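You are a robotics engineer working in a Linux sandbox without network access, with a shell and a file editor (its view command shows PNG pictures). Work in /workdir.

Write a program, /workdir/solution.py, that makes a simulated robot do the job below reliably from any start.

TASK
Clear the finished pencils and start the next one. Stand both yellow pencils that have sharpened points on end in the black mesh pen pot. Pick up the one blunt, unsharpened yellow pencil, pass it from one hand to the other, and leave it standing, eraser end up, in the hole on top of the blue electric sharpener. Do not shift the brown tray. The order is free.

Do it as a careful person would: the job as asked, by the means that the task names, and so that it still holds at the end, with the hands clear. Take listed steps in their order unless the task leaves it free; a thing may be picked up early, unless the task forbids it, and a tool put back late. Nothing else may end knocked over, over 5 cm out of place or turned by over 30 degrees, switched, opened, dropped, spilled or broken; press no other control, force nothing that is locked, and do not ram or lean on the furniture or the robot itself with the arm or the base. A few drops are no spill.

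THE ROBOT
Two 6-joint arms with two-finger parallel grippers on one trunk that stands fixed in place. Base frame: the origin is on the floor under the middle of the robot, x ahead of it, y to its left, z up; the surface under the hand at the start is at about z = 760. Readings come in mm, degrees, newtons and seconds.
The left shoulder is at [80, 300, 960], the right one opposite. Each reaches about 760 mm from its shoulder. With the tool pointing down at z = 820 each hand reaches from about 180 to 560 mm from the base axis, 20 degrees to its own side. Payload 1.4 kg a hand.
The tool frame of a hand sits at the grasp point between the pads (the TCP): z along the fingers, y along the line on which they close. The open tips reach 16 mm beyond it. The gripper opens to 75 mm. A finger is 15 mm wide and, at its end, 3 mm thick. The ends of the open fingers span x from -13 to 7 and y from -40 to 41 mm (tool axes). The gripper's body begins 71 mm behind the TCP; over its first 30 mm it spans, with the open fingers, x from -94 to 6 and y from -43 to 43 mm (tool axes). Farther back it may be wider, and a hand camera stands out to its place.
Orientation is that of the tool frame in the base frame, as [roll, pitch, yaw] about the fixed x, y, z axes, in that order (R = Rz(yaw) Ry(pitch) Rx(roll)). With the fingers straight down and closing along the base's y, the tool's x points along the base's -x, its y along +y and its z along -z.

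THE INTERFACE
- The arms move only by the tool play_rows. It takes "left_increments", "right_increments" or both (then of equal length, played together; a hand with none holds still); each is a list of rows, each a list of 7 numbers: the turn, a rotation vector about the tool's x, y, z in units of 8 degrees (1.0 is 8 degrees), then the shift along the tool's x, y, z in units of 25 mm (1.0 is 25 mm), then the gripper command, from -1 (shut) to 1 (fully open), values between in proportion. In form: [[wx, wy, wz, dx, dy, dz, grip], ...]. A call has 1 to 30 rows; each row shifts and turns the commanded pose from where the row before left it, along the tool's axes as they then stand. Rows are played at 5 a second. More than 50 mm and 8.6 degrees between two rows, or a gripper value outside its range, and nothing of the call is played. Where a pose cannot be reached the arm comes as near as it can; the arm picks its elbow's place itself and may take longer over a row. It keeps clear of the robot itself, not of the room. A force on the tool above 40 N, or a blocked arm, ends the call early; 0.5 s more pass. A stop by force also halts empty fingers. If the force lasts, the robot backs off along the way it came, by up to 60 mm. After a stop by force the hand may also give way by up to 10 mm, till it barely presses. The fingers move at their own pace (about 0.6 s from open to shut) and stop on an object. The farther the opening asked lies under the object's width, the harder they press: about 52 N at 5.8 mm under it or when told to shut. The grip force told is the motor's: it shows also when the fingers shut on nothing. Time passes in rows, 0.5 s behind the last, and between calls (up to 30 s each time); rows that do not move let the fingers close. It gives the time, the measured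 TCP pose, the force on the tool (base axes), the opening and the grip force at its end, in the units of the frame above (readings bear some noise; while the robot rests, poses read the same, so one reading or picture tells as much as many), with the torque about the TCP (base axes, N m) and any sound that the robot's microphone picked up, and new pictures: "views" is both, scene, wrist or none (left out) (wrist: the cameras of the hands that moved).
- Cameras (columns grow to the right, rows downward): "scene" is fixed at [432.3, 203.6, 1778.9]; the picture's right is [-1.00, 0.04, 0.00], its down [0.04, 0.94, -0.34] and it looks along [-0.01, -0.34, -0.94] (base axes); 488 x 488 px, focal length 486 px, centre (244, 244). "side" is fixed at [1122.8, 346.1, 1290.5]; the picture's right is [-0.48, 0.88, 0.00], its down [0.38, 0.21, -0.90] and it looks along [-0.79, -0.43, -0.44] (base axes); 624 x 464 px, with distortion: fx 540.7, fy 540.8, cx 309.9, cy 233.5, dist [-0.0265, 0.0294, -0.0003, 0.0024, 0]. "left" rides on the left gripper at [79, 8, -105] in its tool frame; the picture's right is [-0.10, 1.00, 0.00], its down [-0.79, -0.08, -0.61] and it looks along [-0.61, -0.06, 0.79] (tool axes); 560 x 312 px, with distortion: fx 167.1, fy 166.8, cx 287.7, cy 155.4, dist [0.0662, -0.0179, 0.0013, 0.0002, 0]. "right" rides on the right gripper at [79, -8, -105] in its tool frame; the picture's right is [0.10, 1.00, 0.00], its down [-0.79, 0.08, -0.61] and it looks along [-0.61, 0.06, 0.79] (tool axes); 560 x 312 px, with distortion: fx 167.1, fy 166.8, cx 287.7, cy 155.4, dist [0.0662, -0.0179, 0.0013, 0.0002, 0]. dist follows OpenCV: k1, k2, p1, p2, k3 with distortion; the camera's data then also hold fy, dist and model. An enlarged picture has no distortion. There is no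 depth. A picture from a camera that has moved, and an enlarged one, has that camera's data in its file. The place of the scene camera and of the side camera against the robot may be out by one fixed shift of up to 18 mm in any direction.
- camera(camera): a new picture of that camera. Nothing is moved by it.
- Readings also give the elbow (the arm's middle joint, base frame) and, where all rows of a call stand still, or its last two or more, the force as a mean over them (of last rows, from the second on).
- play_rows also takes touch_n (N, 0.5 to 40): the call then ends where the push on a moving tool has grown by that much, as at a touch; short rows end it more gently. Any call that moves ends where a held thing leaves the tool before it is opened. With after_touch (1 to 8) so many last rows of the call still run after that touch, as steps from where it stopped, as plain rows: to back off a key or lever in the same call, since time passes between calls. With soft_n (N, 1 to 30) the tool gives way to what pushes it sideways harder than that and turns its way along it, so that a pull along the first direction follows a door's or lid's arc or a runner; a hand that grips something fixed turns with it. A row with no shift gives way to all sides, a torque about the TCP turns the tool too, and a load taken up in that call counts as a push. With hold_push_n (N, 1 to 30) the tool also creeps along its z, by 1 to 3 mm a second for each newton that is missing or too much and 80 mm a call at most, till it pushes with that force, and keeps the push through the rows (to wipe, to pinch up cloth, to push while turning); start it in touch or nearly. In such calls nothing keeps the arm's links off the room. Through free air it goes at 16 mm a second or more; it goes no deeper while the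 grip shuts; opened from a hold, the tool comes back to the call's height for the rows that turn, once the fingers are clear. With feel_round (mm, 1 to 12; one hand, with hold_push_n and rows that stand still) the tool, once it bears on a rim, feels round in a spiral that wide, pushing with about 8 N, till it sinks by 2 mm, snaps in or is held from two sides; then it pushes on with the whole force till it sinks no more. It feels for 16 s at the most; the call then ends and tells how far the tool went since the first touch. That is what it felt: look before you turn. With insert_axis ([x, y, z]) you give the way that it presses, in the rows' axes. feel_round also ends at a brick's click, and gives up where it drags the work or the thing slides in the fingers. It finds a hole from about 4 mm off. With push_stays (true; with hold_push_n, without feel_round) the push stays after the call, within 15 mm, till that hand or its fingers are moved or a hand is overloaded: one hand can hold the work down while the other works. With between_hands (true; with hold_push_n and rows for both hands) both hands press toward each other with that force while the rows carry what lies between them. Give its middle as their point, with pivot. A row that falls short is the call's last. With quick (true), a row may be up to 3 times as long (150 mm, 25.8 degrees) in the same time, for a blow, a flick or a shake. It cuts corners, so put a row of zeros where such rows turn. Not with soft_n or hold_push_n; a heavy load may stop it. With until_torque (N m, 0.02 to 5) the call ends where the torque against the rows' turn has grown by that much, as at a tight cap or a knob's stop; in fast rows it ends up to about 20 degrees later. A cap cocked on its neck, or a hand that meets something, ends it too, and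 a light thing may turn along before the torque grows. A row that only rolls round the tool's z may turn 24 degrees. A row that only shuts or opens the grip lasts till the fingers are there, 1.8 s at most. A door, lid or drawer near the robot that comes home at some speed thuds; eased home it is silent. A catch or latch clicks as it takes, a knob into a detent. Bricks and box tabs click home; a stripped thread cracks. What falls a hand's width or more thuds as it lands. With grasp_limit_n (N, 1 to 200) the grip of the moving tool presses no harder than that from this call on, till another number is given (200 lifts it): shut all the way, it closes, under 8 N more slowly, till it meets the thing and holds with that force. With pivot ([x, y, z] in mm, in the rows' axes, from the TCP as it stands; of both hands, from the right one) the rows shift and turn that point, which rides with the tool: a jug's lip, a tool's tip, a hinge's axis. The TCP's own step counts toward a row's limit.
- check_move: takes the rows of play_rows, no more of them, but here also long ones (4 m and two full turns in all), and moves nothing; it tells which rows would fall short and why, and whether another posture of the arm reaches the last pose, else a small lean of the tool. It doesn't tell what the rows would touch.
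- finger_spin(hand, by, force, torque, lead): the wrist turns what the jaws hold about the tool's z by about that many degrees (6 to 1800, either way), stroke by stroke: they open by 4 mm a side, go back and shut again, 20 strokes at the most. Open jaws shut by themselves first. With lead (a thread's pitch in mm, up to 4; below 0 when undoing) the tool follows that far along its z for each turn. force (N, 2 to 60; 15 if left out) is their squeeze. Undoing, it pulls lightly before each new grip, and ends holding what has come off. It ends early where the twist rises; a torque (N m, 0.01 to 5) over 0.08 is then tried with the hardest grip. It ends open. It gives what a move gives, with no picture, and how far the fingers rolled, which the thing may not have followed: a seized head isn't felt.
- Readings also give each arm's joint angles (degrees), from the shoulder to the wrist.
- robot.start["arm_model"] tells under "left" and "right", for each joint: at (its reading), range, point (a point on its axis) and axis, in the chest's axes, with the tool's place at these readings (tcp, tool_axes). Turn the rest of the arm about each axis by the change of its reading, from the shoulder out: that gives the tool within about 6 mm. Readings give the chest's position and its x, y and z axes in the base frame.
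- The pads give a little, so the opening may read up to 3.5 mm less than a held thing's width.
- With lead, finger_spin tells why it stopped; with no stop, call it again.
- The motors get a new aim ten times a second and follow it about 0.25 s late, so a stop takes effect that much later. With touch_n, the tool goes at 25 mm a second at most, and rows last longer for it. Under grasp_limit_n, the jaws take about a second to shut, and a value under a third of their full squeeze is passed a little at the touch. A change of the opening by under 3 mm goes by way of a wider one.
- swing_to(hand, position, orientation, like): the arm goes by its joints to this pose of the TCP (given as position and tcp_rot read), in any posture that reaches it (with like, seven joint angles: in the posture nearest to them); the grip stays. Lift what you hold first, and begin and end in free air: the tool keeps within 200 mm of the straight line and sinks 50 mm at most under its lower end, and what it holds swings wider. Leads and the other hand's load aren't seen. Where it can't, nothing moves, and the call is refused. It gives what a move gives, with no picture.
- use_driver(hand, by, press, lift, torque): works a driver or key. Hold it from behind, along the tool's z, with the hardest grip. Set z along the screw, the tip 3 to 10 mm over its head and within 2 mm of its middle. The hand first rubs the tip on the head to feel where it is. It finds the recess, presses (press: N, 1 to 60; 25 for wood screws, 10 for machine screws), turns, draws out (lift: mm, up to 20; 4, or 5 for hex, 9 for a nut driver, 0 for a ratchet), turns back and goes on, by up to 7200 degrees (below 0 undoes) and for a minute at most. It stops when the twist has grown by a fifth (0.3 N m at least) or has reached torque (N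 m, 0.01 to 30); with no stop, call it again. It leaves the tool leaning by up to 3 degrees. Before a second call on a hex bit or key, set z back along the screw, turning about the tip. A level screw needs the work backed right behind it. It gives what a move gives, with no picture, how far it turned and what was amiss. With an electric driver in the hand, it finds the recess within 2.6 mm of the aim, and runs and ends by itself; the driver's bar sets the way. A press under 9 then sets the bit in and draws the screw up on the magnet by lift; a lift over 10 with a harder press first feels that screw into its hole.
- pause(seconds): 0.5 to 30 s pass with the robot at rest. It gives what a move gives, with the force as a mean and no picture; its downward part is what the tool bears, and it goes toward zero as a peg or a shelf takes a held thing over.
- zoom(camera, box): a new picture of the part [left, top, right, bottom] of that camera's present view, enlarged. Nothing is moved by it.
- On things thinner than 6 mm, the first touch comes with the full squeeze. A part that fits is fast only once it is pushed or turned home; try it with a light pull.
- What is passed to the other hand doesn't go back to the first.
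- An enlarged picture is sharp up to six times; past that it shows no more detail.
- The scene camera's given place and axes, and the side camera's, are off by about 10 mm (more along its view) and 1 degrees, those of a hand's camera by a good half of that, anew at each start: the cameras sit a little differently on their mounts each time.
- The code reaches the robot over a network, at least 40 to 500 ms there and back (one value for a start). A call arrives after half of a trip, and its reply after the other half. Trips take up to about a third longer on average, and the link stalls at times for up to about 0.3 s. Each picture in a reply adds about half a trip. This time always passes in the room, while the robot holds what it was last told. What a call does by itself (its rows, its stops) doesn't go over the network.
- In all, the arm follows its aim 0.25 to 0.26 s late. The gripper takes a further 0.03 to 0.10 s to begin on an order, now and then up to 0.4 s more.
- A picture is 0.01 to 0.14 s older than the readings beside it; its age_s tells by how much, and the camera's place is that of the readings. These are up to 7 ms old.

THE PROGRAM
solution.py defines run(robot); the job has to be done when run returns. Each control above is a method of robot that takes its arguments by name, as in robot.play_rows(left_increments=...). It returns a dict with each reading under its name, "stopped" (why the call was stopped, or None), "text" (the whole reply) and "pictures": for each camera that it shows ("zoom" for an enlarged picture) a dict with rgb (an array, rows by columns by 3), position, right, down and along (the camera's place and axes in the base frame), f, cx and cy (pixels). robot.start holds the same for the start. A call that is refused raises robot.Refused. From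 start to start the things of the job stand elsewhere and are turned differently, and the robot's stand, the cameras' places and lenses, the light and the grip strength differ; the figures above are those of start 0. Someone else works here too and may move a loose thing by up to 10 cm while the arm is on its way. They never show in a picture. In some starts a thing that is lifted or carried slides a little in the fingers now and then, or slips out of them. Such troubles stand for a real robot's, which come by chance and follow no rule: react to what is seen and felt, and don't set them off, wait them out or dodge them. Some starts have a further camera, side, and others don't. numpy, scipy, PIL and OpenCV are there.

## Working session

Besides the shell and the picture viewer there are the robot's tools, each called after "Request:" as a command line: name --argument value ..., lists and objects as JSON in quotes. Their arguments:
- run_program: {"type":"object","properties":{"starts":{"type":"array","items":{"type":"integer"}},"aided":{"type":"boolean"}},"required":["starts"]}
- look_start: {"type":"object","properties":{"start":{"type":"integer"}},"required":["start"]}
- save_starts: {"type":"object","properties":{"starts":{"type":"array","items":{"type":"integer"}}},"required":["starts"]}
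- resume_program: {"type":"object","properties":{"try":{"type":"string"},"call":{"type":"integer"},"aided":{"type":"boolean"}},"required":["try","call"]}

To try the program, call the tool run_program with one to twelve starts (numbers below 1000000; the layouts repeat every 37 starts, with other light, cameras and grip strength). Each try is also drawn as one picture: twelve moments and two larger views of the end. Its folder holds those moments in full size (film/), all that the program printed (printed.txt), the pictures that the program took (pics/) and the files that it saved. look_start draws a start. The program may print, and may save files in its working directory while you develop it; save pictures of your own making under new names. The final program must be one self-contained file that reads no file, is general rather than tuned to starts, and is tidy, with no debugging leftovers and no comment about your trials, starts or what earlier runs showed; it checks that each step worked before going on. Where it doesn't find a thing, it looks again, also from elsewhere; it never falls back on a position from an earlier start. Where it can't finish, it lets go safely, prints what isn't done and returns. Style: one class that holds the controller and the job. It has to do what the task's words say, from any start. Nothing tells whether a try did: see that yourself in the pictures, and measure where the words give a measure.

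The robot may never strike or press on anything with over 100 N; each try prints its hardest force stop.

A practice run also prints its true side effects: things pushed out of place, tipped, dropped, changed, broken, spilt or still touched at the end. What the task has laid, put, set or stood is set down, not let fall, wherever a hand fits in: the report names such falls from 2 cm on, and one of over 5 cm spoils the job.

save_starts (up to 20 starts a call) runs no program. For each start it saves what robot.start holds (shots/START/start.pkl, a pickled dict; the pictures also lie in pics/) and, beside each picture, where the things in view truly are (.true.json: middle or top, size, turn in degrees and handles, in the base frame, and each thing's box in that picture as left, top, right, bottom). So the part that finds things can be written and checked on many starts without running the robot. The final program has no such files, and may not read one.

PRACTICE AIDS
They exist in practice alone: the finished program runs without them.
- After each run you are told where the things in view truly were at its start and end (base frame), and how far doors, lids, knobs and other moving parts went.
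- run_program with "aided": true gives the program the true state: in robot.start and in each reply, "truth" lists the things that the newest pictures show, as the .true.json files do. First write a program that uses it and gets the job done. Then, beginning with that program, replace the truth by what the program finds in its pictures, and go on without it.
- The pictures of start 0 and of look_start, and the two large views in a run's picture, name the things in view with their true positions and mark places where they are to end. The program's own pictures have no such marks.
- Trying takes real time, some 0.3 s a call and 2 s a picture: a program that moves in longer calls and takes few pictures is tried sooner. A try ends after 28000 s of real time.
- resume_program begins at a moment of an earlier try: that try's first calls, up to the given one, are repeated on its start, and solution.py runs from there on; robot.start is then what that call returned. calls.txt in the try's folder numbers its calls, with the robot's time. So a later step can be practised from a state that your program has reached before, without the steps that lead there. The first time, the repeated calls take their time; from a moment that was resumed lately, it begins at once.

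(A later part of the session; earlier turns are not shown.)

```bash
cd /workdir; mkdir -p tools view; cat > tools/summ.py <<'E'
import json,glob,pickle,os,sys
import numpy as np
for s in sorted(int(x) for x in os.listdir('shots')):
    th={}
    d=pickle.load(open(f'shots/{s}/start.pkl','rb'))
    for f in glob.glob(f'shots/{s}/pics/*.true.json'):
        for t in json.load(open(f))['things']:
            p=t.get('centre',t.get('top'))
            th[(t['name'],tuple(p))]=t
    print('==',s,list(d['pictures']),d['left_position'],d['right_position'], d['pictures']['scene']['position'])
    for (n,p),t in sorted(th.items()):
        if n in('sharpened pencil','unsharpened pencil','pen pot','electric sharpener hole','pencil tray'):
            print('   ',n,p,t.get('yaw'),t.get('tilt'),t.get('size'),t.get('foot_top_z'))
E
python3 tools/summ.py
```

```text
== 0 ['scene', 'right', 'left', 'side'] [395.9, 298.3, 886.5] [396.9, -300.4, 884.6] [ 432.3  203.6 1778.9]
    electric sharpener hole (423.0, 141.0, 872.0) -96.0 None [9.0, 9.0] None
    pen pot (728.0, -79.0, 764.0) 29.0 None [55.0, 55.0] None
    pencil tray (535.0, -312.0, 802.0) -90.0 0 [279.0, 150.0, 35.0] [785.0, 820.0]
    sharpened pencil (364.0, -19.0, 764.0) 146.0 0 [190.0, 8.0, 7.0] [760.0, 767.0]
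    sharpened pencil (534.0, -202.0, 820.0) -173.0 0 [190.0, 8.0, 7.0] [816.0, 823.0]
    unsharpened pencil (544.0, -295.0, 821.0) 2.0 1 [190.0, 8.0, 7.0] [816.0, 827.0]
== 1 ['scene', 'right', 'left', 'side'] [397.0, 298.2, 885.4] [397.2, -299.7, 884.3] [ 460.8  240.  1766.8]
    electric sharpener hole (473.0, 191.0, 872.0) -96.0 None [9.0, 9.0] None
    pen pot (782.0, -40.0, 764.0) 149.0 None [55.0, 55.0] None
    pencil tray (585.0, -262.0, 802.0) -90.0 0 [279.0, 150.0, 35.0] [785.0, 820.0]
    sharpened pencil (511.0, -50.0, 764.0) 133.0 0 [190.0, 8.0, 7.0] [760.0, 767.0]
    sharpened pencil (584.0, -152.0, 820.0) -173.0 0 [190.0, 8.0, 7.0] [816.0, 823.0]
    unsharpened pencil (594.0, -245.0, 821.0) 2.0 1 [190.0, 8.0, 7.0] [816.0, 827.0]
== 2 ['scene', 'right', 'left', 'side'] [397.0, 301.8, 884.9] [398.0, -302.7, 884.3] [ 601.    46.4 2147.5]
    electric sharpener hole (423.0, 191.0, 872.0) -96.0 None [9.0, 9.0] None
    pen pot (729.0, -23.0, 764.0) 48.0 None [55.0, 55.0] None
    pencil tray (535.0, -262.0, 802.0) -90.0 0 [279.0, 150.0, 35.0] [785.0, 820.0]
    sharpened pencil (471.0, -70.0, 764.0) 138.0 0 [190.0, 8.0, 7.0] [760.0, 767.0]
    sharpened pencil (534.0, -152.0, 820.0) -173.0 0 [190.0, 8.0, 7.0] [816.0, 823.0]
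    unsharpened pencil (544.0, -245.0, 821.0) 2.0 1 [190.0, 8.0, 7.0] [816.0, 827.0]
== 3 ['scene', 'right', 'left', 'side'] [396.6, 297.7, 884.9] [397.9, -302.4, 884.5] [ 383.7  185.9 2107. ]
    electric sharpener hole (473.0, 191.0, 872.0) -96.0 None [9.0, 9.0] None
    pen pot (621.0, 1.0, 764.0) 1.0 None [55.0, 55.0] None
    pencil tray (585.0, -262.0, 802.0) -90.0 0 [279.0, 150.0, 35.0] [785.0, 820.0]
    sharpened pencil (514.0, -47.0, 764.0) -76.0 0 [190.0, 8.0, 7.0] [760.0, 767.0]
    sharpened pencil (584.0, -152.0, 820.0) -173.0 0 [190.0, 8.0, 7.0] [816.0, 823.0]
    unsharpened pencil (594.0, -245.0, 821.0) 2.0 1 [190.0, 8.0, 7.0] [816.0, 827.0]
== 4 ['scene', 'right', 'left', 'side'] [397.7, 299.8, 885.8] [398.9, -303.1, 884.5] [ 351.7  281.4 1719.4]
    electric sharpener hole (473.0, 141.0, 872.0) -96.0 None [9.0, 9.0] None
    pen pot (745.0, -88.0, 764.0) 168.0 None [55.0, 55.0] None
    pencil tray (585.0, -312.0, 802.0) -90.0 0 [279.0, 150.0, 35.0] [785.0, 820.0]
    sharpened pencil (531.0, -93.0, 764.0) 79.0 0 [190.0, 8.0, 7.0] [760.0, 767.0]
    sharpened pencil (584.0, -202.0, 820.0) -173.0 0 [190.0, 8.0, 7.0] [816.0, 823.0]
    unsharpened pencil (594.0, -295.0, 821.0) 2.0 1 [190.0, 8.0, 7.0] [816.0, 827.0]
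== 5 ['scene', 'right', 'left', 'side'] [395.9, 301.2, 885.8] [398.2, -302.5, 884.6] [ 575.8   37.5 1769.3]
    electric sharpener hole (473.0, 191.0, 872.0) -96.0 None [9.0, 9.0] None
    pen pot (596.0, 37.0, 764.0) -11.0 None [55.0, 55.0] None
    pencil tray (585.0, -262.0, 802.0) -90.0 0 [279.0, 150.0, 35.0] [785.0, 820.0]
    sharpened pencil (466.0, -80.0, 764.0) -1.0 0 [190.0, 8.0, 7.0] [760.0, 767.0]
    sharpened pencil (584.0, -152.0, 820.0) -173.0 0 [190.0, 8.0, 7.0] [816.0, 823.0]
    unsharpened pencil (594.0, -245.0, 821.0) 2.0 1 [190.0, 8.0, 7.0] [816.0, 827.0]
== 6 ['scene', 'right', 'left', 'side'] [397.1, 299.9, 885.5] [398.0, -299.6, 884.4] [ 469.5  187.  1753.9]
    electric sharpener hole (423.0, 191.0, 872.0) -96.0 None [9.0, 9.0] None
    pen pot (550.0, -24.0, 764.0) 3.0 None [55.0, 55.0] None
    pencil tray (535.0, -262.0, 802.0) -90.0 0 [279.0, 150.0, 35.0] [785.0, 820.0]
    sharpened pencil (419.0, -62.0, 764.0) -50.0 0 [190.0, 8.0, 7.0] [760.0, 767.0]
    sharpened pencil (534.0, -152.0, 820.0) -173.0 0 [190.0, 8.0, 7.0] [816.0, 823.0]
    unsharpened pencil (544.0, -245.0, 821.0) 2.0 1 [190.0, 8.0, 7.0] [816.0, 827.0]
== 7 ['scene', 'right', 'left', 'side'] [397.5, 302.6, 885.4] [397.5, -299.7, 884.3] [ 744.2  232.6 1717.2]
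    electric sharpener hole (523.0, 191.0, 872.0) -96.0 None [9.0, 9.0] None
    pen pot (799.0, -80.0, 764.0) 2.0 None [55.0, 55.0] None
    pencil tray (635.0, -262.0, 802.0) -90.0 0 [279.0, 150.0, 35.0] [785.0, 820.0]
    sharpened pencil (491.0, -50.0, 764.0) 138.0 0 [190.0, 8.0, 7.0] [760.0, 767.0]
    sharpened pencil (634.0, -152.0, 820.0) -173.0 0 [190.0, 8.0, 7.0] [816.0, 823.0]
    unsharpened pencil (644.0, -245.0, 821.0) 2.0 1 [190.0, 8.0, 7.0] [816.0, 827.0]
== 8 ['scene', 'right', 'left', 'side'] [397.6, 302.9, 884.9] [398.2, -303.0, 883.5] [ 574.2  114.1 1761.8]
    electric sharpener hole (523.0, 191.0, 872.0) -96.0 None [9.0, 9.0] None
    pen pot (745.0, -42.0, 764.0) -95.0 None [55.0, 55.0] None
    pencil tray (635.0, -262.0, 802.0) -90.0 0 [279.0, 150.0, 35.0] [785.0, 820.0]
    sharpened pencil (597.0, -79.0, 764.0) -28.0 0 [190.0, 8.0, 7.0] [760.0, 767.0]
    sharpened pencil (634.0, -152.0, 820.0) -173.0 0 [190.0, 8.0, 7.0] [816.0, 823.0]
    unsharpened pencil (644.0, -245.0, 821.0) 2.0 1 [190.0, 8.0, 7.0] [816.0, 827.0]
== 9 ['scene', 'right', 'left', 'side'] [396.9, 297.6, 892.8] [397.3, -302.8, 884.1] [ 634.6  139.6 1749.2]
    electric sharpener hole (523.0, 241.0, 872.0) -96.0 None [9.0, 9.0] None
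    pen pot (709.0, 81.0, 764.0) -101.0 None [55.0, 55.0] None
    pencil tray (635.0, -212.0, 802.0) -90.0 0 [279.0, 150.0, 35.0] [785.0, 820.0]
    sharpened pencil (540.0, 82.0, 764.0) 17.0 0 [190.0, 8.0, 7.0] [760.0, 767.0]
    sharpened pencil (634.0, -102.0, 820.0) -173.0 0 [190.0, 8.0, 7.0] [816.0, 823.0]
    unsharpened pencil (644.0, -195.0, 821.0) 2.0 1 [190.0, 8.0, 7.0] [816.0, 827.0]
== 10 ['scene', 'right', 'left', 'side'] [398.2, 303.1, 885.4] [397.6, -302.7, 884.7] [ 303.5  260.4 1734.7]
    electric sharpener hole (423.0, 141.0, 872.0) -96.0 None [9.0, 9.0] None
    pen pot (741.0, -30.0, 764.0) -44.0 None [55.0, 55.0] None
    pencil tray (535.0, -312.0, 802.0) -90.0 0 [279.0, 150.0, 35.0] [785.0, 820.0]
    sharpened pencil (383.0, -75.0, 764.0) -121.0 0 [190.0, 8.0, 7.0] [760.0, 767.0]
    sharpened pencil (534.0, -202.0, 820.0) -173.0 0 [190.0, 8.0, 7.0] [816.0, 823.0]
    unsharpened pencil (544.0, -295.0, 821.0) 2.0 1 [190.0, 8.0, 7.0] [816.0, 827.0]
== 11 ['scene', 'right', 'left', 'side'] [397.8, 298.9, 885.9] [399.1, -303.3, 884.6] [ 572.1  -48.  1804.2]
    electric sharpener hole (523.0, 141.0, 872.0) -96.0 None [9.0, 9.0] None
    pen pot (749.0, -34.0, 764.0) 47.0 None [55.0, 55.0] None
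    pencil tray (635.0, -312.0, 802.0) -90.0 0 [279.0, 150.0, 35.0] [785.0, 820.0]
    sharpened pencil (473.0, -156.0, 764.0) 179.0 0 [190.0, 8.0, 7.0] [760.0, 767.0]
    sharpened pencil (634.0, -202.0, 820.0) -173.0 0 [190.0, 8.0, 7.0] [816.0, 823.0]
    unsharpened pencil (644.0, -295.0, 821.0) 2.0 1 [190.0, 8.0, 7.0] [816.0, 827.0]
== 12 ['scene', 'right', 'left', 'side'] [397.0, 301.2, 886.0] [398.3, -302.9, 884.2] [ 533.5  246.6 1762.2]
    electric sharpener hole (423.0, 141.0, 872.0) -96.0 None [9.0, 9.0] None
    pen pot (615.0, -21.0, 764.0) 73.0 None [55.0, 55.0] None
    pencil tray (535.0, -312.0, 802.0) -90.0 0 [279.0, 150.0, 35.0] [785.0, 820.0]
    sharpened pencil (418.0, -130.0, 764.0) -23.0 0 [190.0, 8.0, 7.0] [760.0, 767.0]
    sharpened pencil (534.0, -202.0, 820.0) -173.0 0 [190.0, 8.0, 7.0] [816.0, 823.0]
    unsharpened pencil (544.0, -295.0, 821.0) 2.0 1 [190.0, 8.0, 7.0] [816.0, 827.0]
== 13 ['scene', 'right', 'left', 'side'] [398.4, 300.4, 885.4] [399.3, -300.2, 884.9] [ 456.4   64.8 1781.4]
    electric sharpener hole (423.0, 191.0, 872.0) -96.0 None [9.0, 9.0] None
    pen pot (722.0, -34.0, 764.0) -4.0 None [55.0, 55.0] None
    pencil tray (535.0, -262.0, 802.0) -90.0 0 [279.0, 150.0, 35.0] [785.0, 820.0]
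    sharpened pencil (388.0, -37.0, 764.0) 26.0 0 [190.0, 8.0, 7.0] [760.0, 767.0]
    sharpened pencil (534.0, -152.0, 820.0) -173.0 0 [190.0, 8.0, 7.0] [816.0, 823.0]
    unsharpened pencil (544.0, -245.0, 821.0) 2.0 1 [190.0, 8.0, 7.0] [816.0, 827.0]
== 14 ['scene', 'right', 'left', 'side'] [397.7, 303.2, 885.7] [397.9, -300.7, 884.5] [ 639.2  103.9 1772.6]
    electric sharpener hole (423.0, 141.0, 872.0) -96.0 None [9.0, 9.0] None
    pen pot (620.0, -53.0, 764.0) 116.0 None [55.0, 55.0] None
    pencil tray (535.0, -312.0, 802.0) -90.0 0 [279.0, 150.0, 35.0] [785.0, 820.0]
    sharpened pencil (408.0, -25.0, 764.0) -25.0 0 [190.0, 8.0, 7.0] [760.0, 767.0]
    sharpened pencil (534.0, -202.0, 820.0) -173.0 0 [190.0, 8.0, 7.0] [816.0, 823.0]
    unsharpened pencil (544.0, -295.0, 821.0) 2.0 1 [190.0, 8.0, 7.0] [816.0, 827.0]
== 15 ['scene', 'right', 'left', 'side'] [396.9, 302.0, 885.5] [397.7, -303.2, 884.6] [ 572.3  109.9 1798. ]
    electric sharpener hole (473.0, 141.0, 872.0) -96.0 None [9.0, 9.0] None
    pen pot (675.0, -22.0, 764.0) 68.0 None [55.0, 55.0] None
    pencil tray (585.0, -312.0, 802.0) -90.0 0 [279.0, 150.0, 35.0] [785.0, 820.0]
    sharpened pencil (434.0, -96.0, 764.0) -142.0 0 [190.0, 8.0, 7.0] [760.0, 767.0]
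    sharpened pencil (584.0, -202.0, 820.0) -173.0 0 [190.0, 8.0, 7.0] [816.0, 823.0]
    unsharpened pencil (594.0, -295.0, 821.0) 2.0 1 [190.0, 8.0, 7.0] [816.0, 827.0]
== 16 ['scene', 'right', 'left', 'side'] [306.5, 300.1, 884.8] [397.7, -299.4, 884.4] [ 496.2   82.  1766.6]
    electric sharpener hole (473.0, 241.0, 872.0) -96.0 None [9.0, 9.0] None
    pen pot (615.0, 64.0, 764.0) 65.0 None [55.0, 55.0] None
    pencil tray (585.0, -212.0, 802.0) -90.0 0 [279.0, 150.0, 35.0] [785.0, 820.0]
    sharpened pencil (461.0, 6.0, 764.0) 136.0 0 [190.0, 8.0, 7.0] [760.0, 767.0]
    sharpened pencil (584.0, -102.0, 820.0) -173.0 0 [190.0, 8.0, 7.0] [816.0, 823.0]
    unsharpened pencil (594.0, -195.0, 821.0) 2.0 1 [190.0, 8.0, 7.0] [816.0, 827.0]
== 17 ['scene', 'right', 'left', 'side'] [393.5, 301.5, 889.6] [394.7, -303.0, 884.7] [ 541.2    5.5 1778. ]
    electric sharpener hole (473.0, 191.0, 872.0) -96.0 None [9.0, 9.0] None
    pen pot (645.0, -34.0, 764.0) 59.0 None [55.0, 55.0] None
    pencil tray (585.0, -262.0, 802.0) -90.0 0 [279.0, 150.0, 35.0] [785.0, 820.0]
    sharpened pencil (442.0, -86.0, 764.0) -177.0 0 [190.0, 8.0, 7.0] [760.0, 767.0]
    sharpened pencil (584.0, -152.0, 820.0) -173.0 0 [190.0, 8.0, 7.0] [816.0, 823.0]
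    unsharpened pencil (594.0, -245.0, 821.0) 2.0 1 [190.0, 8.0, 7.0] [816.0, 827.0]
== 18 ['scene', 'right', 'left', 'side'] [306.8, 302.2, 884.6] [397.5, -300.3, 884.2] [ 616.8   20.2 2097.5]
    electric sharpener hole (473.0, 241.0, 872.0) -96.0 None [9.0, 9.0] None
    pen pot (608.0, 11.0, 764.0) 4.0 None [55.0, 55.0] None
    pencil tray (585.0, -212.0, 802.0) -90.0 0 [279.0, 150.0, 35.0] [785.0, 820.0]
    sharpened pencil (420.0, 50.0, 764.0) 153.0 0 [190.0, 8.0, 7.0] [760.0, 767.0]
    sharpened pencil (584.0, -102.0, 820.0) -173.0 0 [190.0, 8.0, 7.0] [816.0, 823.0]
    unsharpened pencil (594.0, -195.0, 821.0) 2.0 1 [190.0, 8.0, 7.0] [816.0, 827.0]
== 19 ['scene', 'right', 'left', 'side'] [400.4, 300.1, 891.5] [398.1, -300.0, 884.4] [ 622.5   55.9 1755.9]
    electric sharpener hole (473.0, 191.0, 872.0) -96.0 None [9.0, 9.0] None
    pen pot (696.0, -4.0, 764.0) -63.0 None [55.0, 55.0] None
    pencil tray (585.0, -262.0, 802.0) -90.0 0 [279.0, 150.0, 35.0] [785.0, 820.0]
    sharpened pencil (549.0, -21.0, 764.0) 84.0 0 [190.0, 8.0, 7.0] [760.0, 767.0]
    sharpened pencil (584.0, -152.0, 820.0) -173.0 0 [190.0, 8.0, 7.0] [816.0, 823.0]
    unsharpened pencil (594.0, -245.0, 821.0) 2.0 1 [190.0, 8.0, 7.0] [816.0, 827.0]
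== 20 ['scene', 'right', 'left', 'side'] [398.8, 298.6, 886.1] [398.6, -300.8, 884.7] [ 432.9   75.8 1806.2]
    electric sharpener hole (523.0, 141.0, 872.0) -96.0 None [9.0, 9.0] None
    pen pot (663.0, -28.0, 764.0) 48.0 None [55.0, 55.0] None
    pencil tray (635.0, -312.0, 802.0) -90.0 0 [279.0, 150.0, 35.0] [785.0, 820.0]
    sharpened pencil (520.0, -111.0, 764.0) -6.0 0 [190.0, 8.0, 7.0] [760.0, 767.0]
    sharpened pencil (634.0, -202.0, 820.0) -173.0 0 [190.0, 8.0, 7.0] [816.0, 823.0]
    unsharpened pencil (644.0, -295.0, 821.0) 2.0 1 [190.0, 8.0, 7.0] [816.0, 827.0]
== 21 ['scene', 'right', 'left', 'side'] [397.2, 299.5, 885.0] [397.9, -303.1, 884.5] [ 477.1   13.9 2142.3]
    electric sharpener hole (423.0, 191.0, 872.0) -96.0 None [9.0, 9.0] None
    pen pot (474.0, 32.0, 764.0) -52.0 None [55.0, 55.0] None
    pencil tray (535.0, -262.0, 802.0) -90.0 0 [279.0, 150.0, 35.0] [785.0, 820.0]
    sharpened pencil (356.0, -27.0, 764.0) 89.0 0 [190.0, 8.0, 7.0] [760.0, 767.0]
    sharpened pencil (534.0, -152.0, 820.0) -173.0 0 [190.0, 8.0, 7.0] [816.0, 823.0]
    unsharpened pencil (544.0, -245.0, 821.0) 2.0 1 [190.0, 8.0, 7.0] [816.0, 827.0]
== 22 ['scene', 'right', 'left', 'side'] [306.3, 301.0, 885.5] [398.7, -302.1, 884.6] [ 569.   244.8 1698.4]
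    electric sharpener hole (423.0, 241.0, 872.0) -96.0 None [9.0, 9.0] None
    pen pot (584.0, 85.0, 764.0) -29.0 None [55.0, 55.0] None
    pencil tray (535.0, -212.0, 802.0) -90.0 0 [279.0, 150.0, 35.0] [785.0, 820.0]
    sharpened pencil (366.0, 42.0, 764.0) 177.0 0 [190.0, 8.0, 7.0] [760.0, 767.0]
    sharpened pencil (534.0, -102.0, 820.0) -173.0 0 [190.0, 8.0, 7.0] [816.0, 823.0]
    unsharpened pencil (544.0, -195.0, 821.0) 2.0 1 [190.0, 8.0, 7.0] [816.0, 827.0]
== 23 ['scene', 'right', 'left', 'side'] [398.9, 297.7, 885.8] [397.5, -300.0, 884.2] [ 636.7  127.1 1743.7]
    electric sharpener hole (473.0, 191.0, 872.0) -96.0 None [9.0, 9.0] None
    pen pot (696.0, -52.0, 764.0) 63.0 None [55.0, 55.0] None
    pencil tray (585.0, -262.0, 802.0) -90.0 0 [279.0, 150.0, 35.0] [785.0, 820.0]
    sharpened pencil (494.0, 57.0, 764.0) -164.0 0 [190.0, 8.0, 7.0] [760.0, 767.0]
    sharpened pencil (584.0, -152.0, 820.0) -173.0 0 [190.0, 8.0, 7.0] [816.0, 823.0]
    unsharpened pencil (594.0, -245.0, 821.0) 2.0 1 [190.0, 8.0, 7.0] [816.0, 827.0]
== 24 ['scene', 'right', 'left', 'side'] [393.6, 303.4, 887.1] [397.6, -300.2, 884.3] [ 438.3  100.8 2135.8]
    electric sharpener hole (523.0, 191.0, 872.0) -96.0 None [9.0, 9.0] None
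    pen pot (627.0, 43.0, 764.0) 2.0 None [55.0, 55.0] None
    pencil tray (635.0, -262.0, 802.0) -90.0 0 [279.0, 150.0, 35.0] [785.0, 820.0]
    sharpened pencil (476.0, -94.0, 764.0) -168.0 0 [190.0, 8.0, 7.0] [760.0, 767.0]
    sharpened pencil (634.0, -152.0, 820.0) -173.0 0 [190.0, 8.0, 7.0] [816.0, 823.0]
    unsharpened pencil (644.0, -245.0, 821.0) 2.0 1 [190.0, 8.0, 7.0] [816.0, 827.0]
== 25 ['scene', 'right', 'left', 'side'] [396.8, 300.7, 885.5] [397.3, -300.2, 884.7] [ 673.    27.1 2135.3]
    electric sharpener hole (473.0, 141.0, 872.0) -96.0 None [9.0, 9.0] None
    pen pot (700.0, -101.0, 764.0) -20.0 None [55.0, 55.0] None
    pencil tray (585.0, -312.0, 802.0) -90.0 0 [279.0, 150.0, 35.0] [785.0, 820.0]
    sharpened pencil (452.0, -71.0, 764.0) -89.0 0 [190.0, 8.0, 7.0] [760.0, 767.0]
    sharpened pencil (584.0, -202.0, 820.0) -173.0 0 [190.0, 8.0, 7.0] [816.0, 823.0]
    unsharpened pencil (594.0, -295.0, 821.0) 2.0 1 [190.0, 8.0, 7.0] [816.0, 827.0]
== 26 ['scene', 'right', 'left', 'side'] [398.3, 301.7, 885.1] [396.3, -303.0, 884.1] [ 589.9   37.8 1771.5]
    electric sharpener hole (523.0, 191.0, 872.0) -96.0 None [9.0, 9.0] None
    pen pot (633.0, 29.0, 764.0) -19.0 None [55.0, 55.0] None
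    pencil tray (635.0, -262.0, 802.0) -90.0 0 [279.0, 150.0, 35.0] [785.0, 820.0]
    sharpened pencil (526.0, -61.0, 764.0) 171.0 0 [190.0, 8.0, 7.0] [760.0, 767.0]
    sharpened pencil (634.0, -152.0, 820.0) -173.0 0 [190.0, 8.0, 7.0] [816.0, 823.0]
    unsharpened pencil (644.0, -245.0, 821.0) 2.0 1 [190.0, 8.0, 7.0] [816.0, 827.0]
== 27 ['scene', 'right', 'left', 'side'] [397.6, 299.5, 885.3] [398.3, -299.7, 884.5] [ 359.2  217.8 1732.5]
    electric sharpener hole (473.0, 191.0, 872.0) -96.0 None [9.0, 9.0] None
    pencil tray (585.0, -262.0, 802.0) -90.0 0 [279.0, 150.0, 35.0] [785.0, 820.0]
    sharpened pencil (510.0, -48.0, 764.0) 134.0 0 [190.0, 8.0, 7.0] [760.0, 767.0]
    sharpened pencil (584.0, -152.0, 820.0) -173.0 0 [190.0, 8.0, 7.0] [816.0, 823.0]
    unsharpened pencil (594.0, -245.0, 821.0) 2.0 1 [190.0, 8.0, 7.0] [816.0, 827.0]
== 28 ['scene', 'right', 'left', 'side'] [397.6, 301.2, 884.5] [397.5, -302.6, 882.2] [ 564.6   34.6 1761.8]
    electric sharpener hole (473.0, 191.0, 872.0) -96.0 None [9.0, 9.0] None
    pen pot (685.0, -26.0, 764.0) -165.0 None [55.0, 55.0] None
    pencil tray (585.0, -262.0, 802.0) -90.0 0 [279.0, 150.0, 35.0] [785.0, 820.0]
    sharpened pencil (496.0, -23.0, 764.0) 53.0 0 [190.0, 8.0, 7.0] [760.0, 767.0]
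    sharpened pencil (584.0, -152.0, 820.0) -173.0 0 [190.0, 8.0, 7.0] [816.0, 823.0]
    unsharpened pencil (594.0, -245.0, 821.0) 2.0 1 [190.0, 8.0, 7.0] [816.0, 827.0]
== 29 ['scene', 'right', 'left', 'side'] [396.9, 299.4, 885.5] [396.9, -299.2, 884.7] [ 521.9   -8.6 1821.8]
    electric sharpener hole (473.0, 141.0, 872.0) -96.0 None [9.0, 9.0] None
    pen pot (586.0, -100.0, 764.0) -102.0 None [55.0, 55.0] None
    pencil tray (585.0, -312.0, 802.0) -90.0 0 [279.0, 150.0, 35.0] [785.0, 820.0]
    sharpened pencil (418.0, -82.0, 764.0) -54.0 0 [190.0, 8.0, 7.0] [760.0, 767.0]
    sharpened pencil (584.0, -202.0, 820.0) -173.0 0 [190.0, 8.0, 7.0] [816.0, 823.0]
    unsharpened pencil (594.0, -295.0, 821.0) 2.0 1 [190.0, 8.0, 7.0] [816.0, 827.0]
== 30 ['scene', 'right', 'left', 'side'] [397.6, 299.7, 884.9] [399.1, -300.0, 884.7] [ 337.9  210.3 1775.7]
    electric sharpener hole (523.0, 141.0, 872.0) -96.0 None [9.0, 9.0] None
    pen pot (653.0, -12.0, 764.0) -1.0 None [55.0, 55.0] None
    pencil tray (635.0, -312.0, 802.0) -90.0 0 [279.0, 150.0, 35.0] [785.0, 820.0]
    sharpened pencil (489.0, -71.0, 764.0) 166.0 0 [190.0, 8.0, 7.0] [760.0, 767.0]
    sharpened pencil (634.0, -202.0, 820.0) -173.0 0 [190.0, 8.0, 7.0] [816.0, 823.0]
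    unsharpened pencil (644.0, -295.0, 821.0) 2.0 1 [190.0, 8.0, 7.0] [816.0, 827.0]
== 31 ['scene', 'right', 'left', 'side'] [396.7, 299.8, 885.8] [398.9, -299.1, 885.1] [ 624.3  199.6 1724.9]
    electric sharpener hole (423.0, 191.0, 872.0) -96.0 None [9.0, 9.0] None
    pen pot (568.0, -43.0, 764.0) 6.0 None [55.0, 55.0] None
    pencil tray (535.0, -262.0, 802.0) -90.0 0 [279.0, 150.0, 35.0] [785.0, 820.0]
    sharpened pencil (390.0, 14.0, 764.0) 178.0 0 [190.0, 8.0, 7.0] [760.0, 767.0]
    sharpened pencil (534.0, -152.0, 820.0) -173.0 0 [190.0, 8.0, 7.0] [816.0, 823.0]
    unsharpened pencil (544.0, -245.0, 821.0) 2.0 1 [190.0, 8.0, 7.0] [816.0, 827.0]
== 32 ['scene', 'right', 'left', 'side'] [396.6, 299.8, 885.4] [399.2, -300.2, 885.0] [ 387.9  143.6 1767.1]
    electric sharpener hole (473.0, 191.0, 872.0) -96.0 None [9.0, 9.0] None
    pen pot (588.0, 38.0, 764.0) -178.0 None [55.0, 55.0] None
    pencil tray (585.0, -262.0, 802.0) -90.0 0 [279.0, 150.0, 35.0] [785.0, 820.0]
    sharpened pencil (458.0, -54.0, 764.0) 50.0 0 [190.0, 8.0, 7.0] [760.0, 767.0]
    sharpened pencil (584.0, -152.0, 820.0) -173.0 0 [190.0, 8.0, 7.0] [816.0, 823.0]
    unsharpened pencil (594.0, -245.0, 821.0) 2.0 1 [190.0, 8.0, 7.0] [816.0, 827.0]
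== 33 ['scene', 'right', 'left', 'side'] [399.1, 300.2, 885.1] [398.1, -298.7, 884.7] [ 463.2  206.  1754.9]
    electric sharpener hole (523.0, 191.0, 872.0) -96.0 None [9.0, 9.0] None
    pen pot (787.0, -45.0, 764.0) 53.0 None [55.0, 55.0] None
    pencil tray (635.0, -262.0, 802.0) -90.0 0 [279.0, 150.0, 35.0] [785.0, 820.0]
    sharpened pencil (522.0, -31.0, 764.0) 78.0 0 [190.0, 8.0, 7.0] [760.0, 767.0]
    sharpened pencil (634.0, -152.0, 820.0) -173.0 0 [190.0, 8.0, 7.0] [816.0, 823.0]
    unsharpened pencil (644.0, -245.0, 821.0) 2.0 1 [190.0, 8.0, 7.0] [816.0, 827.0]
== 34 ['scene', 'right', 'left', 'side'] [398.2, 299.6, 885.1] [398.8, -299.6, 884.2] [ 255.5  226.3 1721.7]
    electric sharpener hole (423.0, 191.0, 872.0) -96.0 None [9.0, 9.0] None
    pen pot (652.0, -51.0, 764.0) -119.0 None [55.0, 55.0] None
    pencil tray (535.0, -262.0, 802.0) -90.0 0 [279.0, 150.0, 35.0] [785.0, 820.0]
    sharpened pencil (469.0, 3.0, 764.0) -119.0 0 [190.0, 8.0, 7.0] [760.0, 767.0]
    sharpened pencil (534.0, -152.0, 820.0) -173.0 0 [190.0, 8.0, 7.0] [816.0, 823.0]
    unsharpened pencil (544.0, -245.0, 821.0) 2.0 1 [190.0, 8.0, 7.0] [816.0, 827.0]
== 35 ['scene', 'right', 'left', 'side'] [398.2, 298.6, 885.6] [398.2, -299.9, 884.3] [ 512.7  239.2 1742.2]
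    electric sharpener hole (523.0, 191.0, 872.0) -96.0 None [9.0, 9.0] None
    pen pot (778.0, -25.0, 764.0) 88.0 None [55.0, 55.0] None
    pencil tray (635.0, -262.0, 802.0) -90.0 0 [279.0, 150.0, 35.0] [785.0, 820.0]
    sharpened pencil (543.0, -21.0, 764.0) -36.0 0 [190.0, 8.0, 7.0] [760.0, 767.0]
    sharpened pencil (634.0, -152.0, 820.0) -173.0 0 [190.0, 8.0, 7.0] [816.0, 823.0]
    unsharpened pencil (644.0, -245.0, 821.0) 2.0 1 [190.0, 8.0, 7.0] [816.0, 827.0]
== 36 ['scene', 'right', 'left', 'side'] [302.1, 300.1, 889.7] [396.4, -301.8, 884.1] [ 651.2  207.4 1763.2]
    electric sharpener hole (473.0, 241.0, 872.0) -96.0 None [9.0, 9.0] None
    pen pot (753.0, 35.0, 764.0) 20.0 None [55.0, 55.0] None
    pencil tray (585.0, -212.0, 802.0) -90.0 0 [279.0, 150.0, 35.0] [785.0, 820.0]
    sharpened pencil (462.0, 61.0, 764.0) -129.0 0 [190.0, 8.0, 7.0] [760.0, 767.0]
    sharpened pencil (584.0, -102.0, 820.0) -173.0 0 [190.0, 8.0, 7.0] [816.0, 823.0]
    unsharpened pencil (594.0, -195.0, 821.0) 2.0 1 [190.0, 8.0, 7.0] [816.0, 827.0]
== 37 ['scene', 'right', 'left', 'side'] [395.9, 298.8, 885.7] [397.0, -299.5, 884.7] [ 435.9  133.4 1793.9]
    electric sharpener hole (423.0, 141.0, 872.0) -96.0 None [9.0, 9.0] None
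    pen pot (728.0, -79.0, 764.0) 29.0 None [55.0, 55.0] None
    pencil tray (535.0, -312.0, 802.0) -90.0 0 [279.0, 150.0, 35.0] [785.0, 820.0]
    sharpened pencil (364.0, -19.0, 764.0) 146.0 0 [190.0, 8.0, 7.0] [760.0, 767.0]
    sharpened pencil (534.0, -202.0, 820.0) -173.0 0 [190.0, 8.0, 7.0] [816.0, 823.0]
    unsharpened pencil (544.0, -295.0, 821.0) 2.0 1 [190.0, 8.0, 7.0] [816.0, 827.0]
== 38 ['scene', 'right', 'left', 'side'] [397.2, 300.1, 885.3] [397.0, -302.5, 884.5] [ 592.2  -13.8 1802.4]
    electric sharpener hole (473.0, 191.0, 872.0) -96.0 None [9.0, 9.0] None
    pen pot (782.0, -40.0, 764.0) 149.0 None [55.0, 55.0] None
    pencil tray (585.0, -262.0, 802.0) -90.0 0 [279.0, 150.0, 35.0] [785.0, 820.0]
    sharpened pencil (511.0, -50.0, 764.0) 133.0 0 [190.0, 8.0, 7.0] [760.0, 767.0]
    sharpened pencil (584.0, -152.0, 820.0) -173.0 0 [190.0, 8.0, 7.0] [816.0, 823.0]
    unsharpened pencil (594.0, -245.0, 821.0) 2.0 1 [190.0, 8.0, 7.0] [816.0, 827.0]
== 39 ['scene', 'right', 'left', 'side'] [397.3, 302.9, 886.0] [398.0, -300.6, 884.4] [ 308.9  267.4 1743.3]
    electric sharpener hole (423.0, 191.0, 872.0) -96.0 None [9.0, 9.0] None
    pen pot (729.0, -23.0, 764.0) 48.0 None [55.0, 55.0] None
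    pencil tray (535.0, -262.0, 802.0) -90.0 0 [279.0, 150.0, 35.0] [785.0, 820.0]
    sharpened pencil (471.0, -70.0, 764.0) 138.0 0 [190.0, 8.0, 7.0] [760.0, 767.0]
    sharpened pencil (534.0, -152.0, 820.0) -173.0 0 [190.0, 8.0, 7.0] [816.0, 823.0]
    unsharpened pencil (544.0, -245.0, 821.0) 2.0 1 [190.0, 8.0, 7.0] [816.0, 827.0]
```

```bash
cd /workdir; cat > tools/mont.py <<'E'
import sys,pickle,numpy as np,cv2
def mont(ims,cols,path,labels=None):
    h=max(i.shape[0] for i in ims); w=max(i.shape[1] for i in ims)
    rows=(len(ims)+cols-1)//cols
    M=np.zeros((rows*h,cols*w,3),np.uint8)
    for k,i in enumerate(ims):
        i=np.ascontiguousarray(i).copy()
        if labels: cv2.putText(i,str(labels[k]),(4,16),0,0.55,(0,255,0),1)
        M[k//cols*h:k//cols*h+i.shape[0],k%cols*w:k%cols*w+i.shape[1]]=i
    cv2.imwrite(path,M[:,:,::-1])
if __name__=='__main__':
    cam=sys.argv[1]; S=[int(x) for x in sys.argv[4:]]
    mont([pickle.load(open(f'shots/{s}/start.pkl','rb'))['pictures'][cam]['rgb'] for s in S],int(sys.argv[2]),sys.argv[3],S)
E
python3 tools/mont.py scene 4 view/a.png 0 1 2 3 4 5 6 7 8 9 10 11; python3 tools/mont.py side 3 view/b.png 0 1 2 3 4 5 6 7 8
```

```text
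(no output)
```

View /workdir/view/a.png

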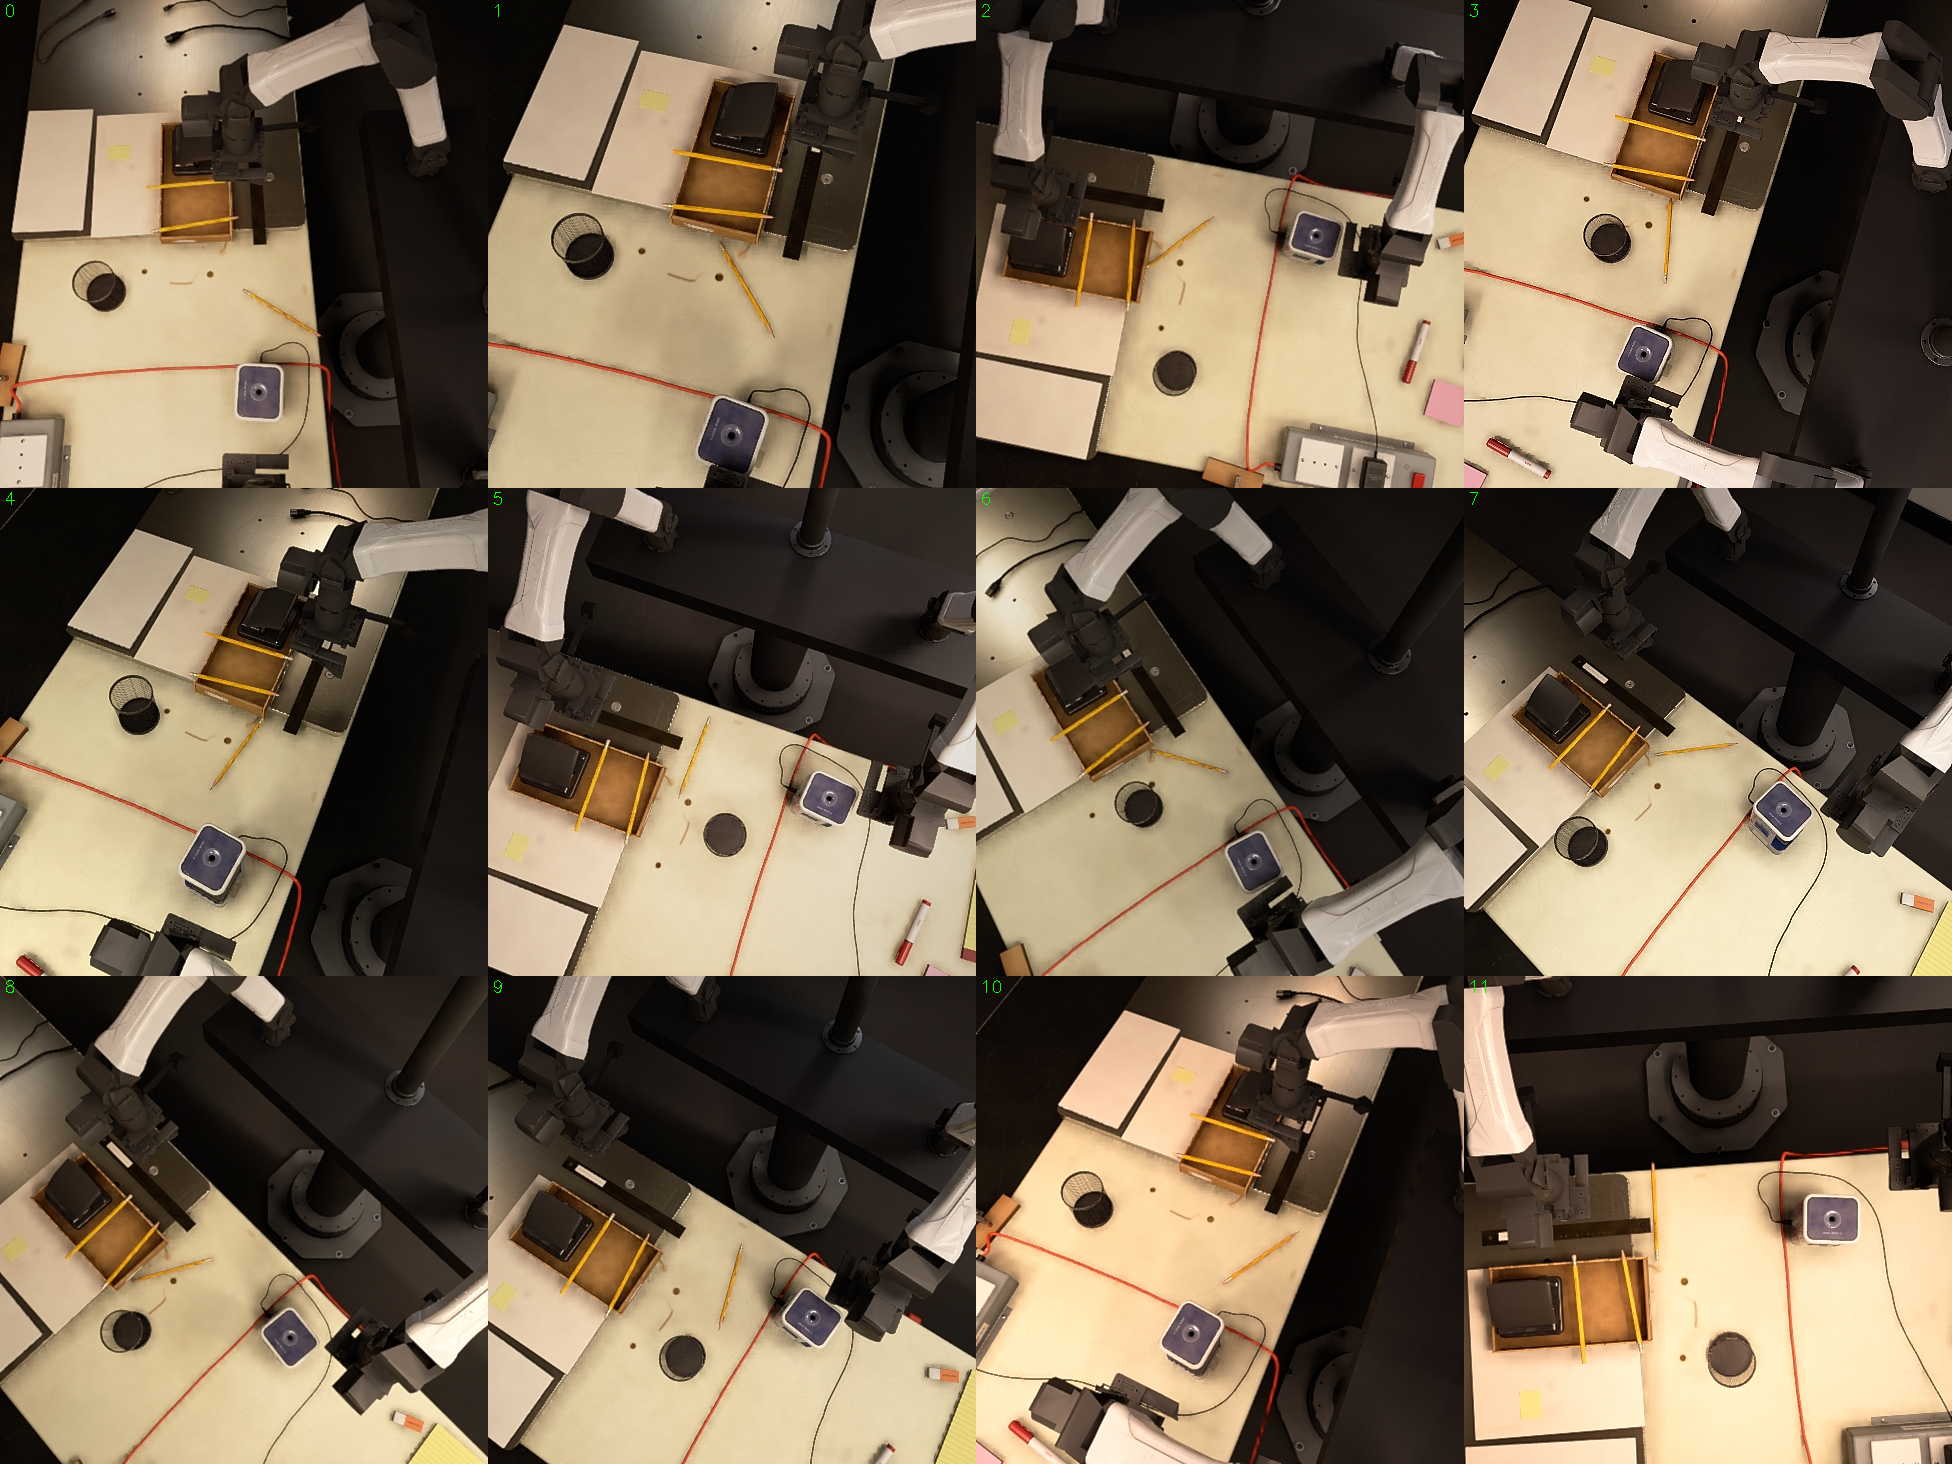

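View /workdir/view/b.png

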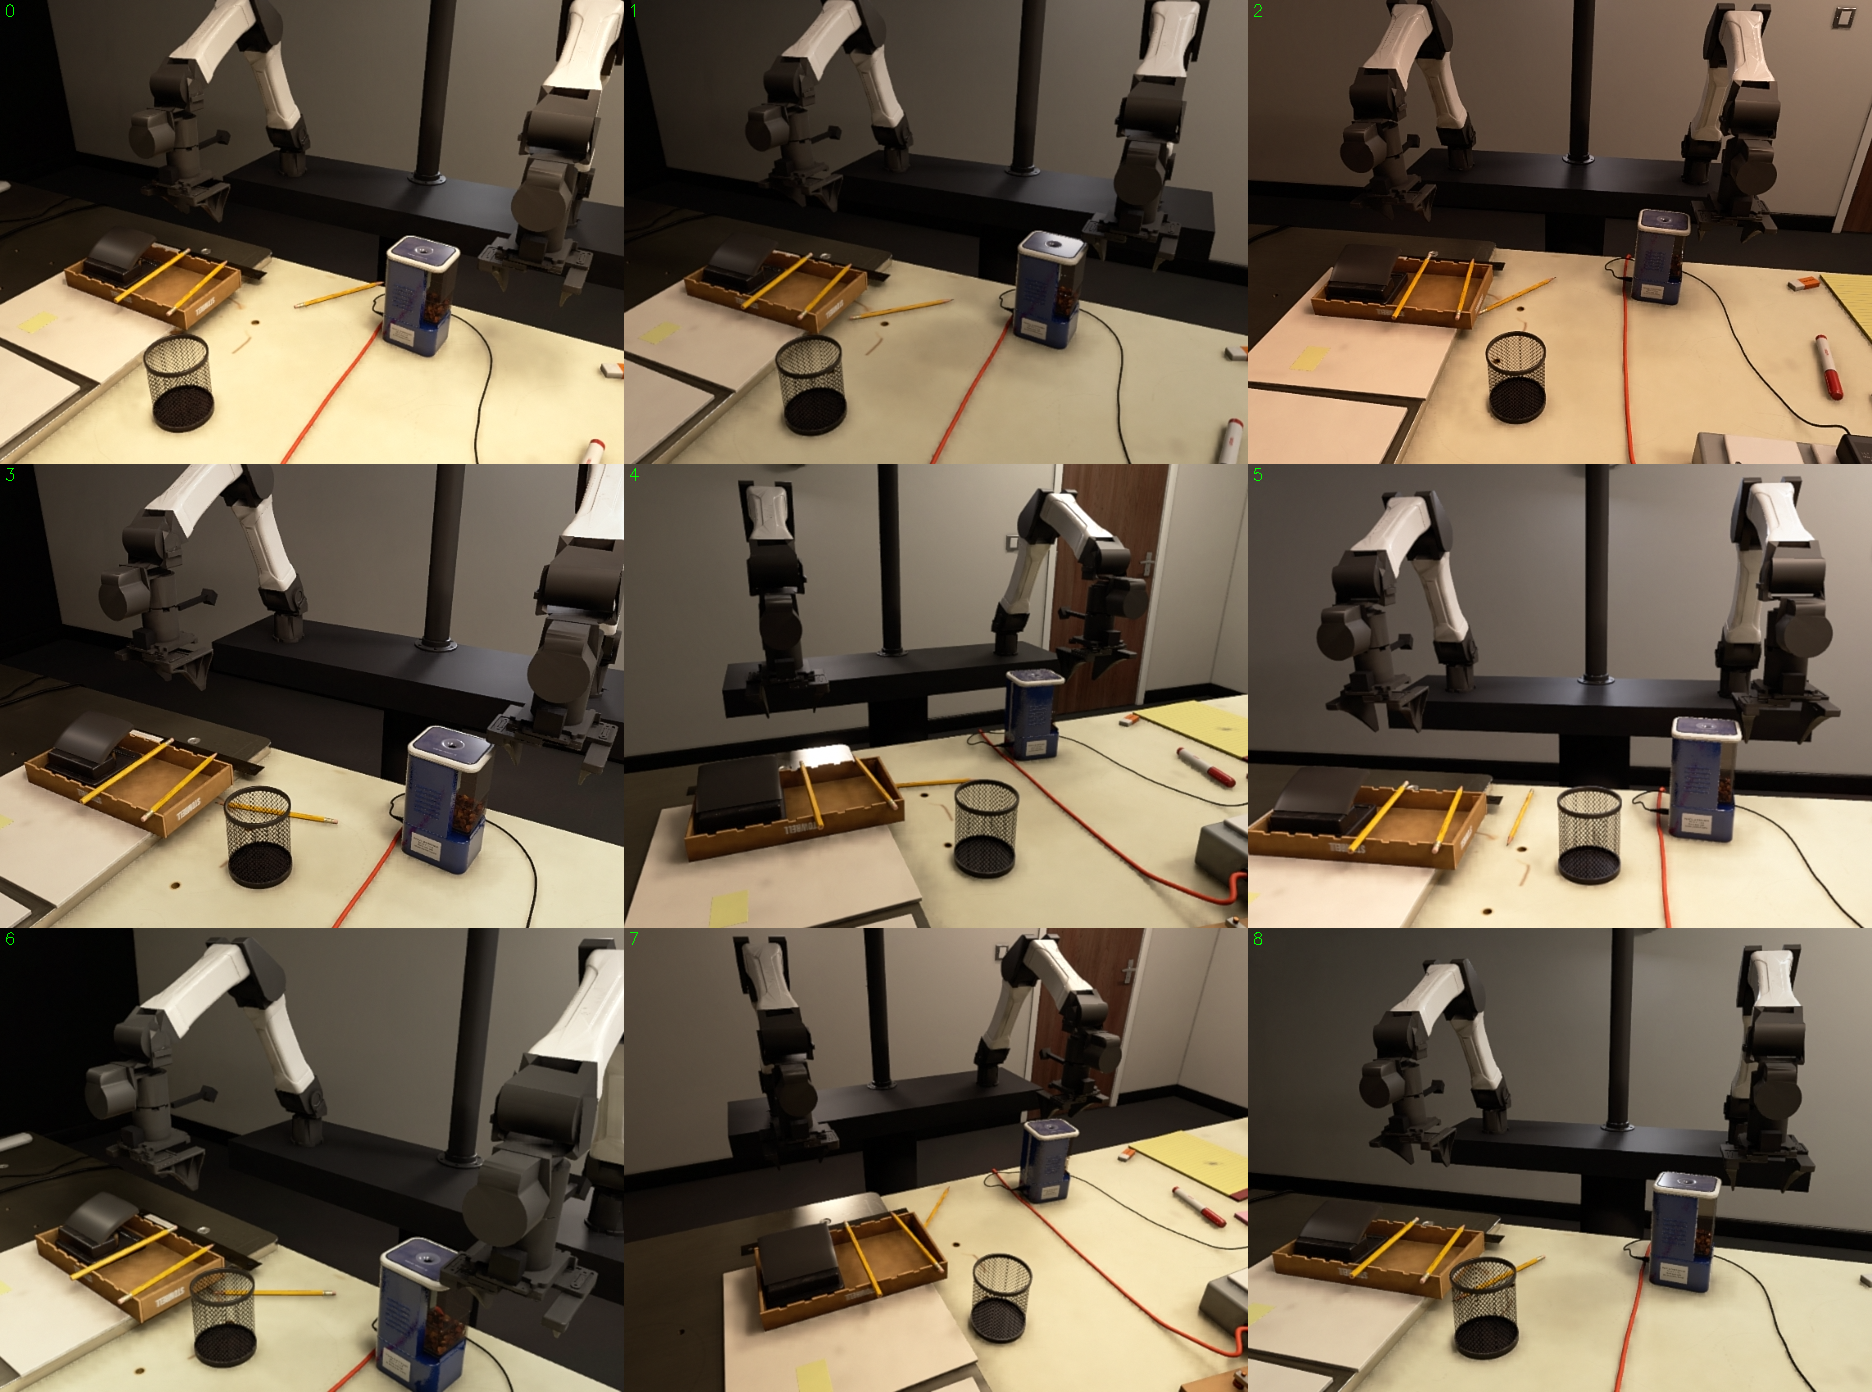

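```bash
cd /workdir; python3 tools/mont.py right 3 view/a.png 0 1 2 3 4 5 ; python3 tools/mont.py left 3 view/b.png 0 1 2 3 4 5; python3 -c "
import cv2,numpy as np
a=cv2.imread('view/a.png');b=cv2.imread('view/b.png');cv2.imwrite('view/a.png',np.vstack([a,b]))
import pickle
ims=[]
for s,box in((3,(80,20,260,240)),(5,(40,60,220,280)),(5,(430,60,610,280)),(6,(60,60,240,280))):
    i=pickle.load(open(f'shots/{s}/start.pkl','rb'))['pictures']['side']['rgb']
    i=i[box[1]:box[3],box[0]:box[2]]
    i=(255*(i/255.)**0.5).astype(np.uint8)
    ims.append(cv2.resize(i,None,fx=2.6,fy=2.6,interpolation=cv2.INTER_CUBIC))
cv2.imwrite('view/b.png',np.hstack(ims)[:,:,::-1])
"
```

```text
(no output)
```

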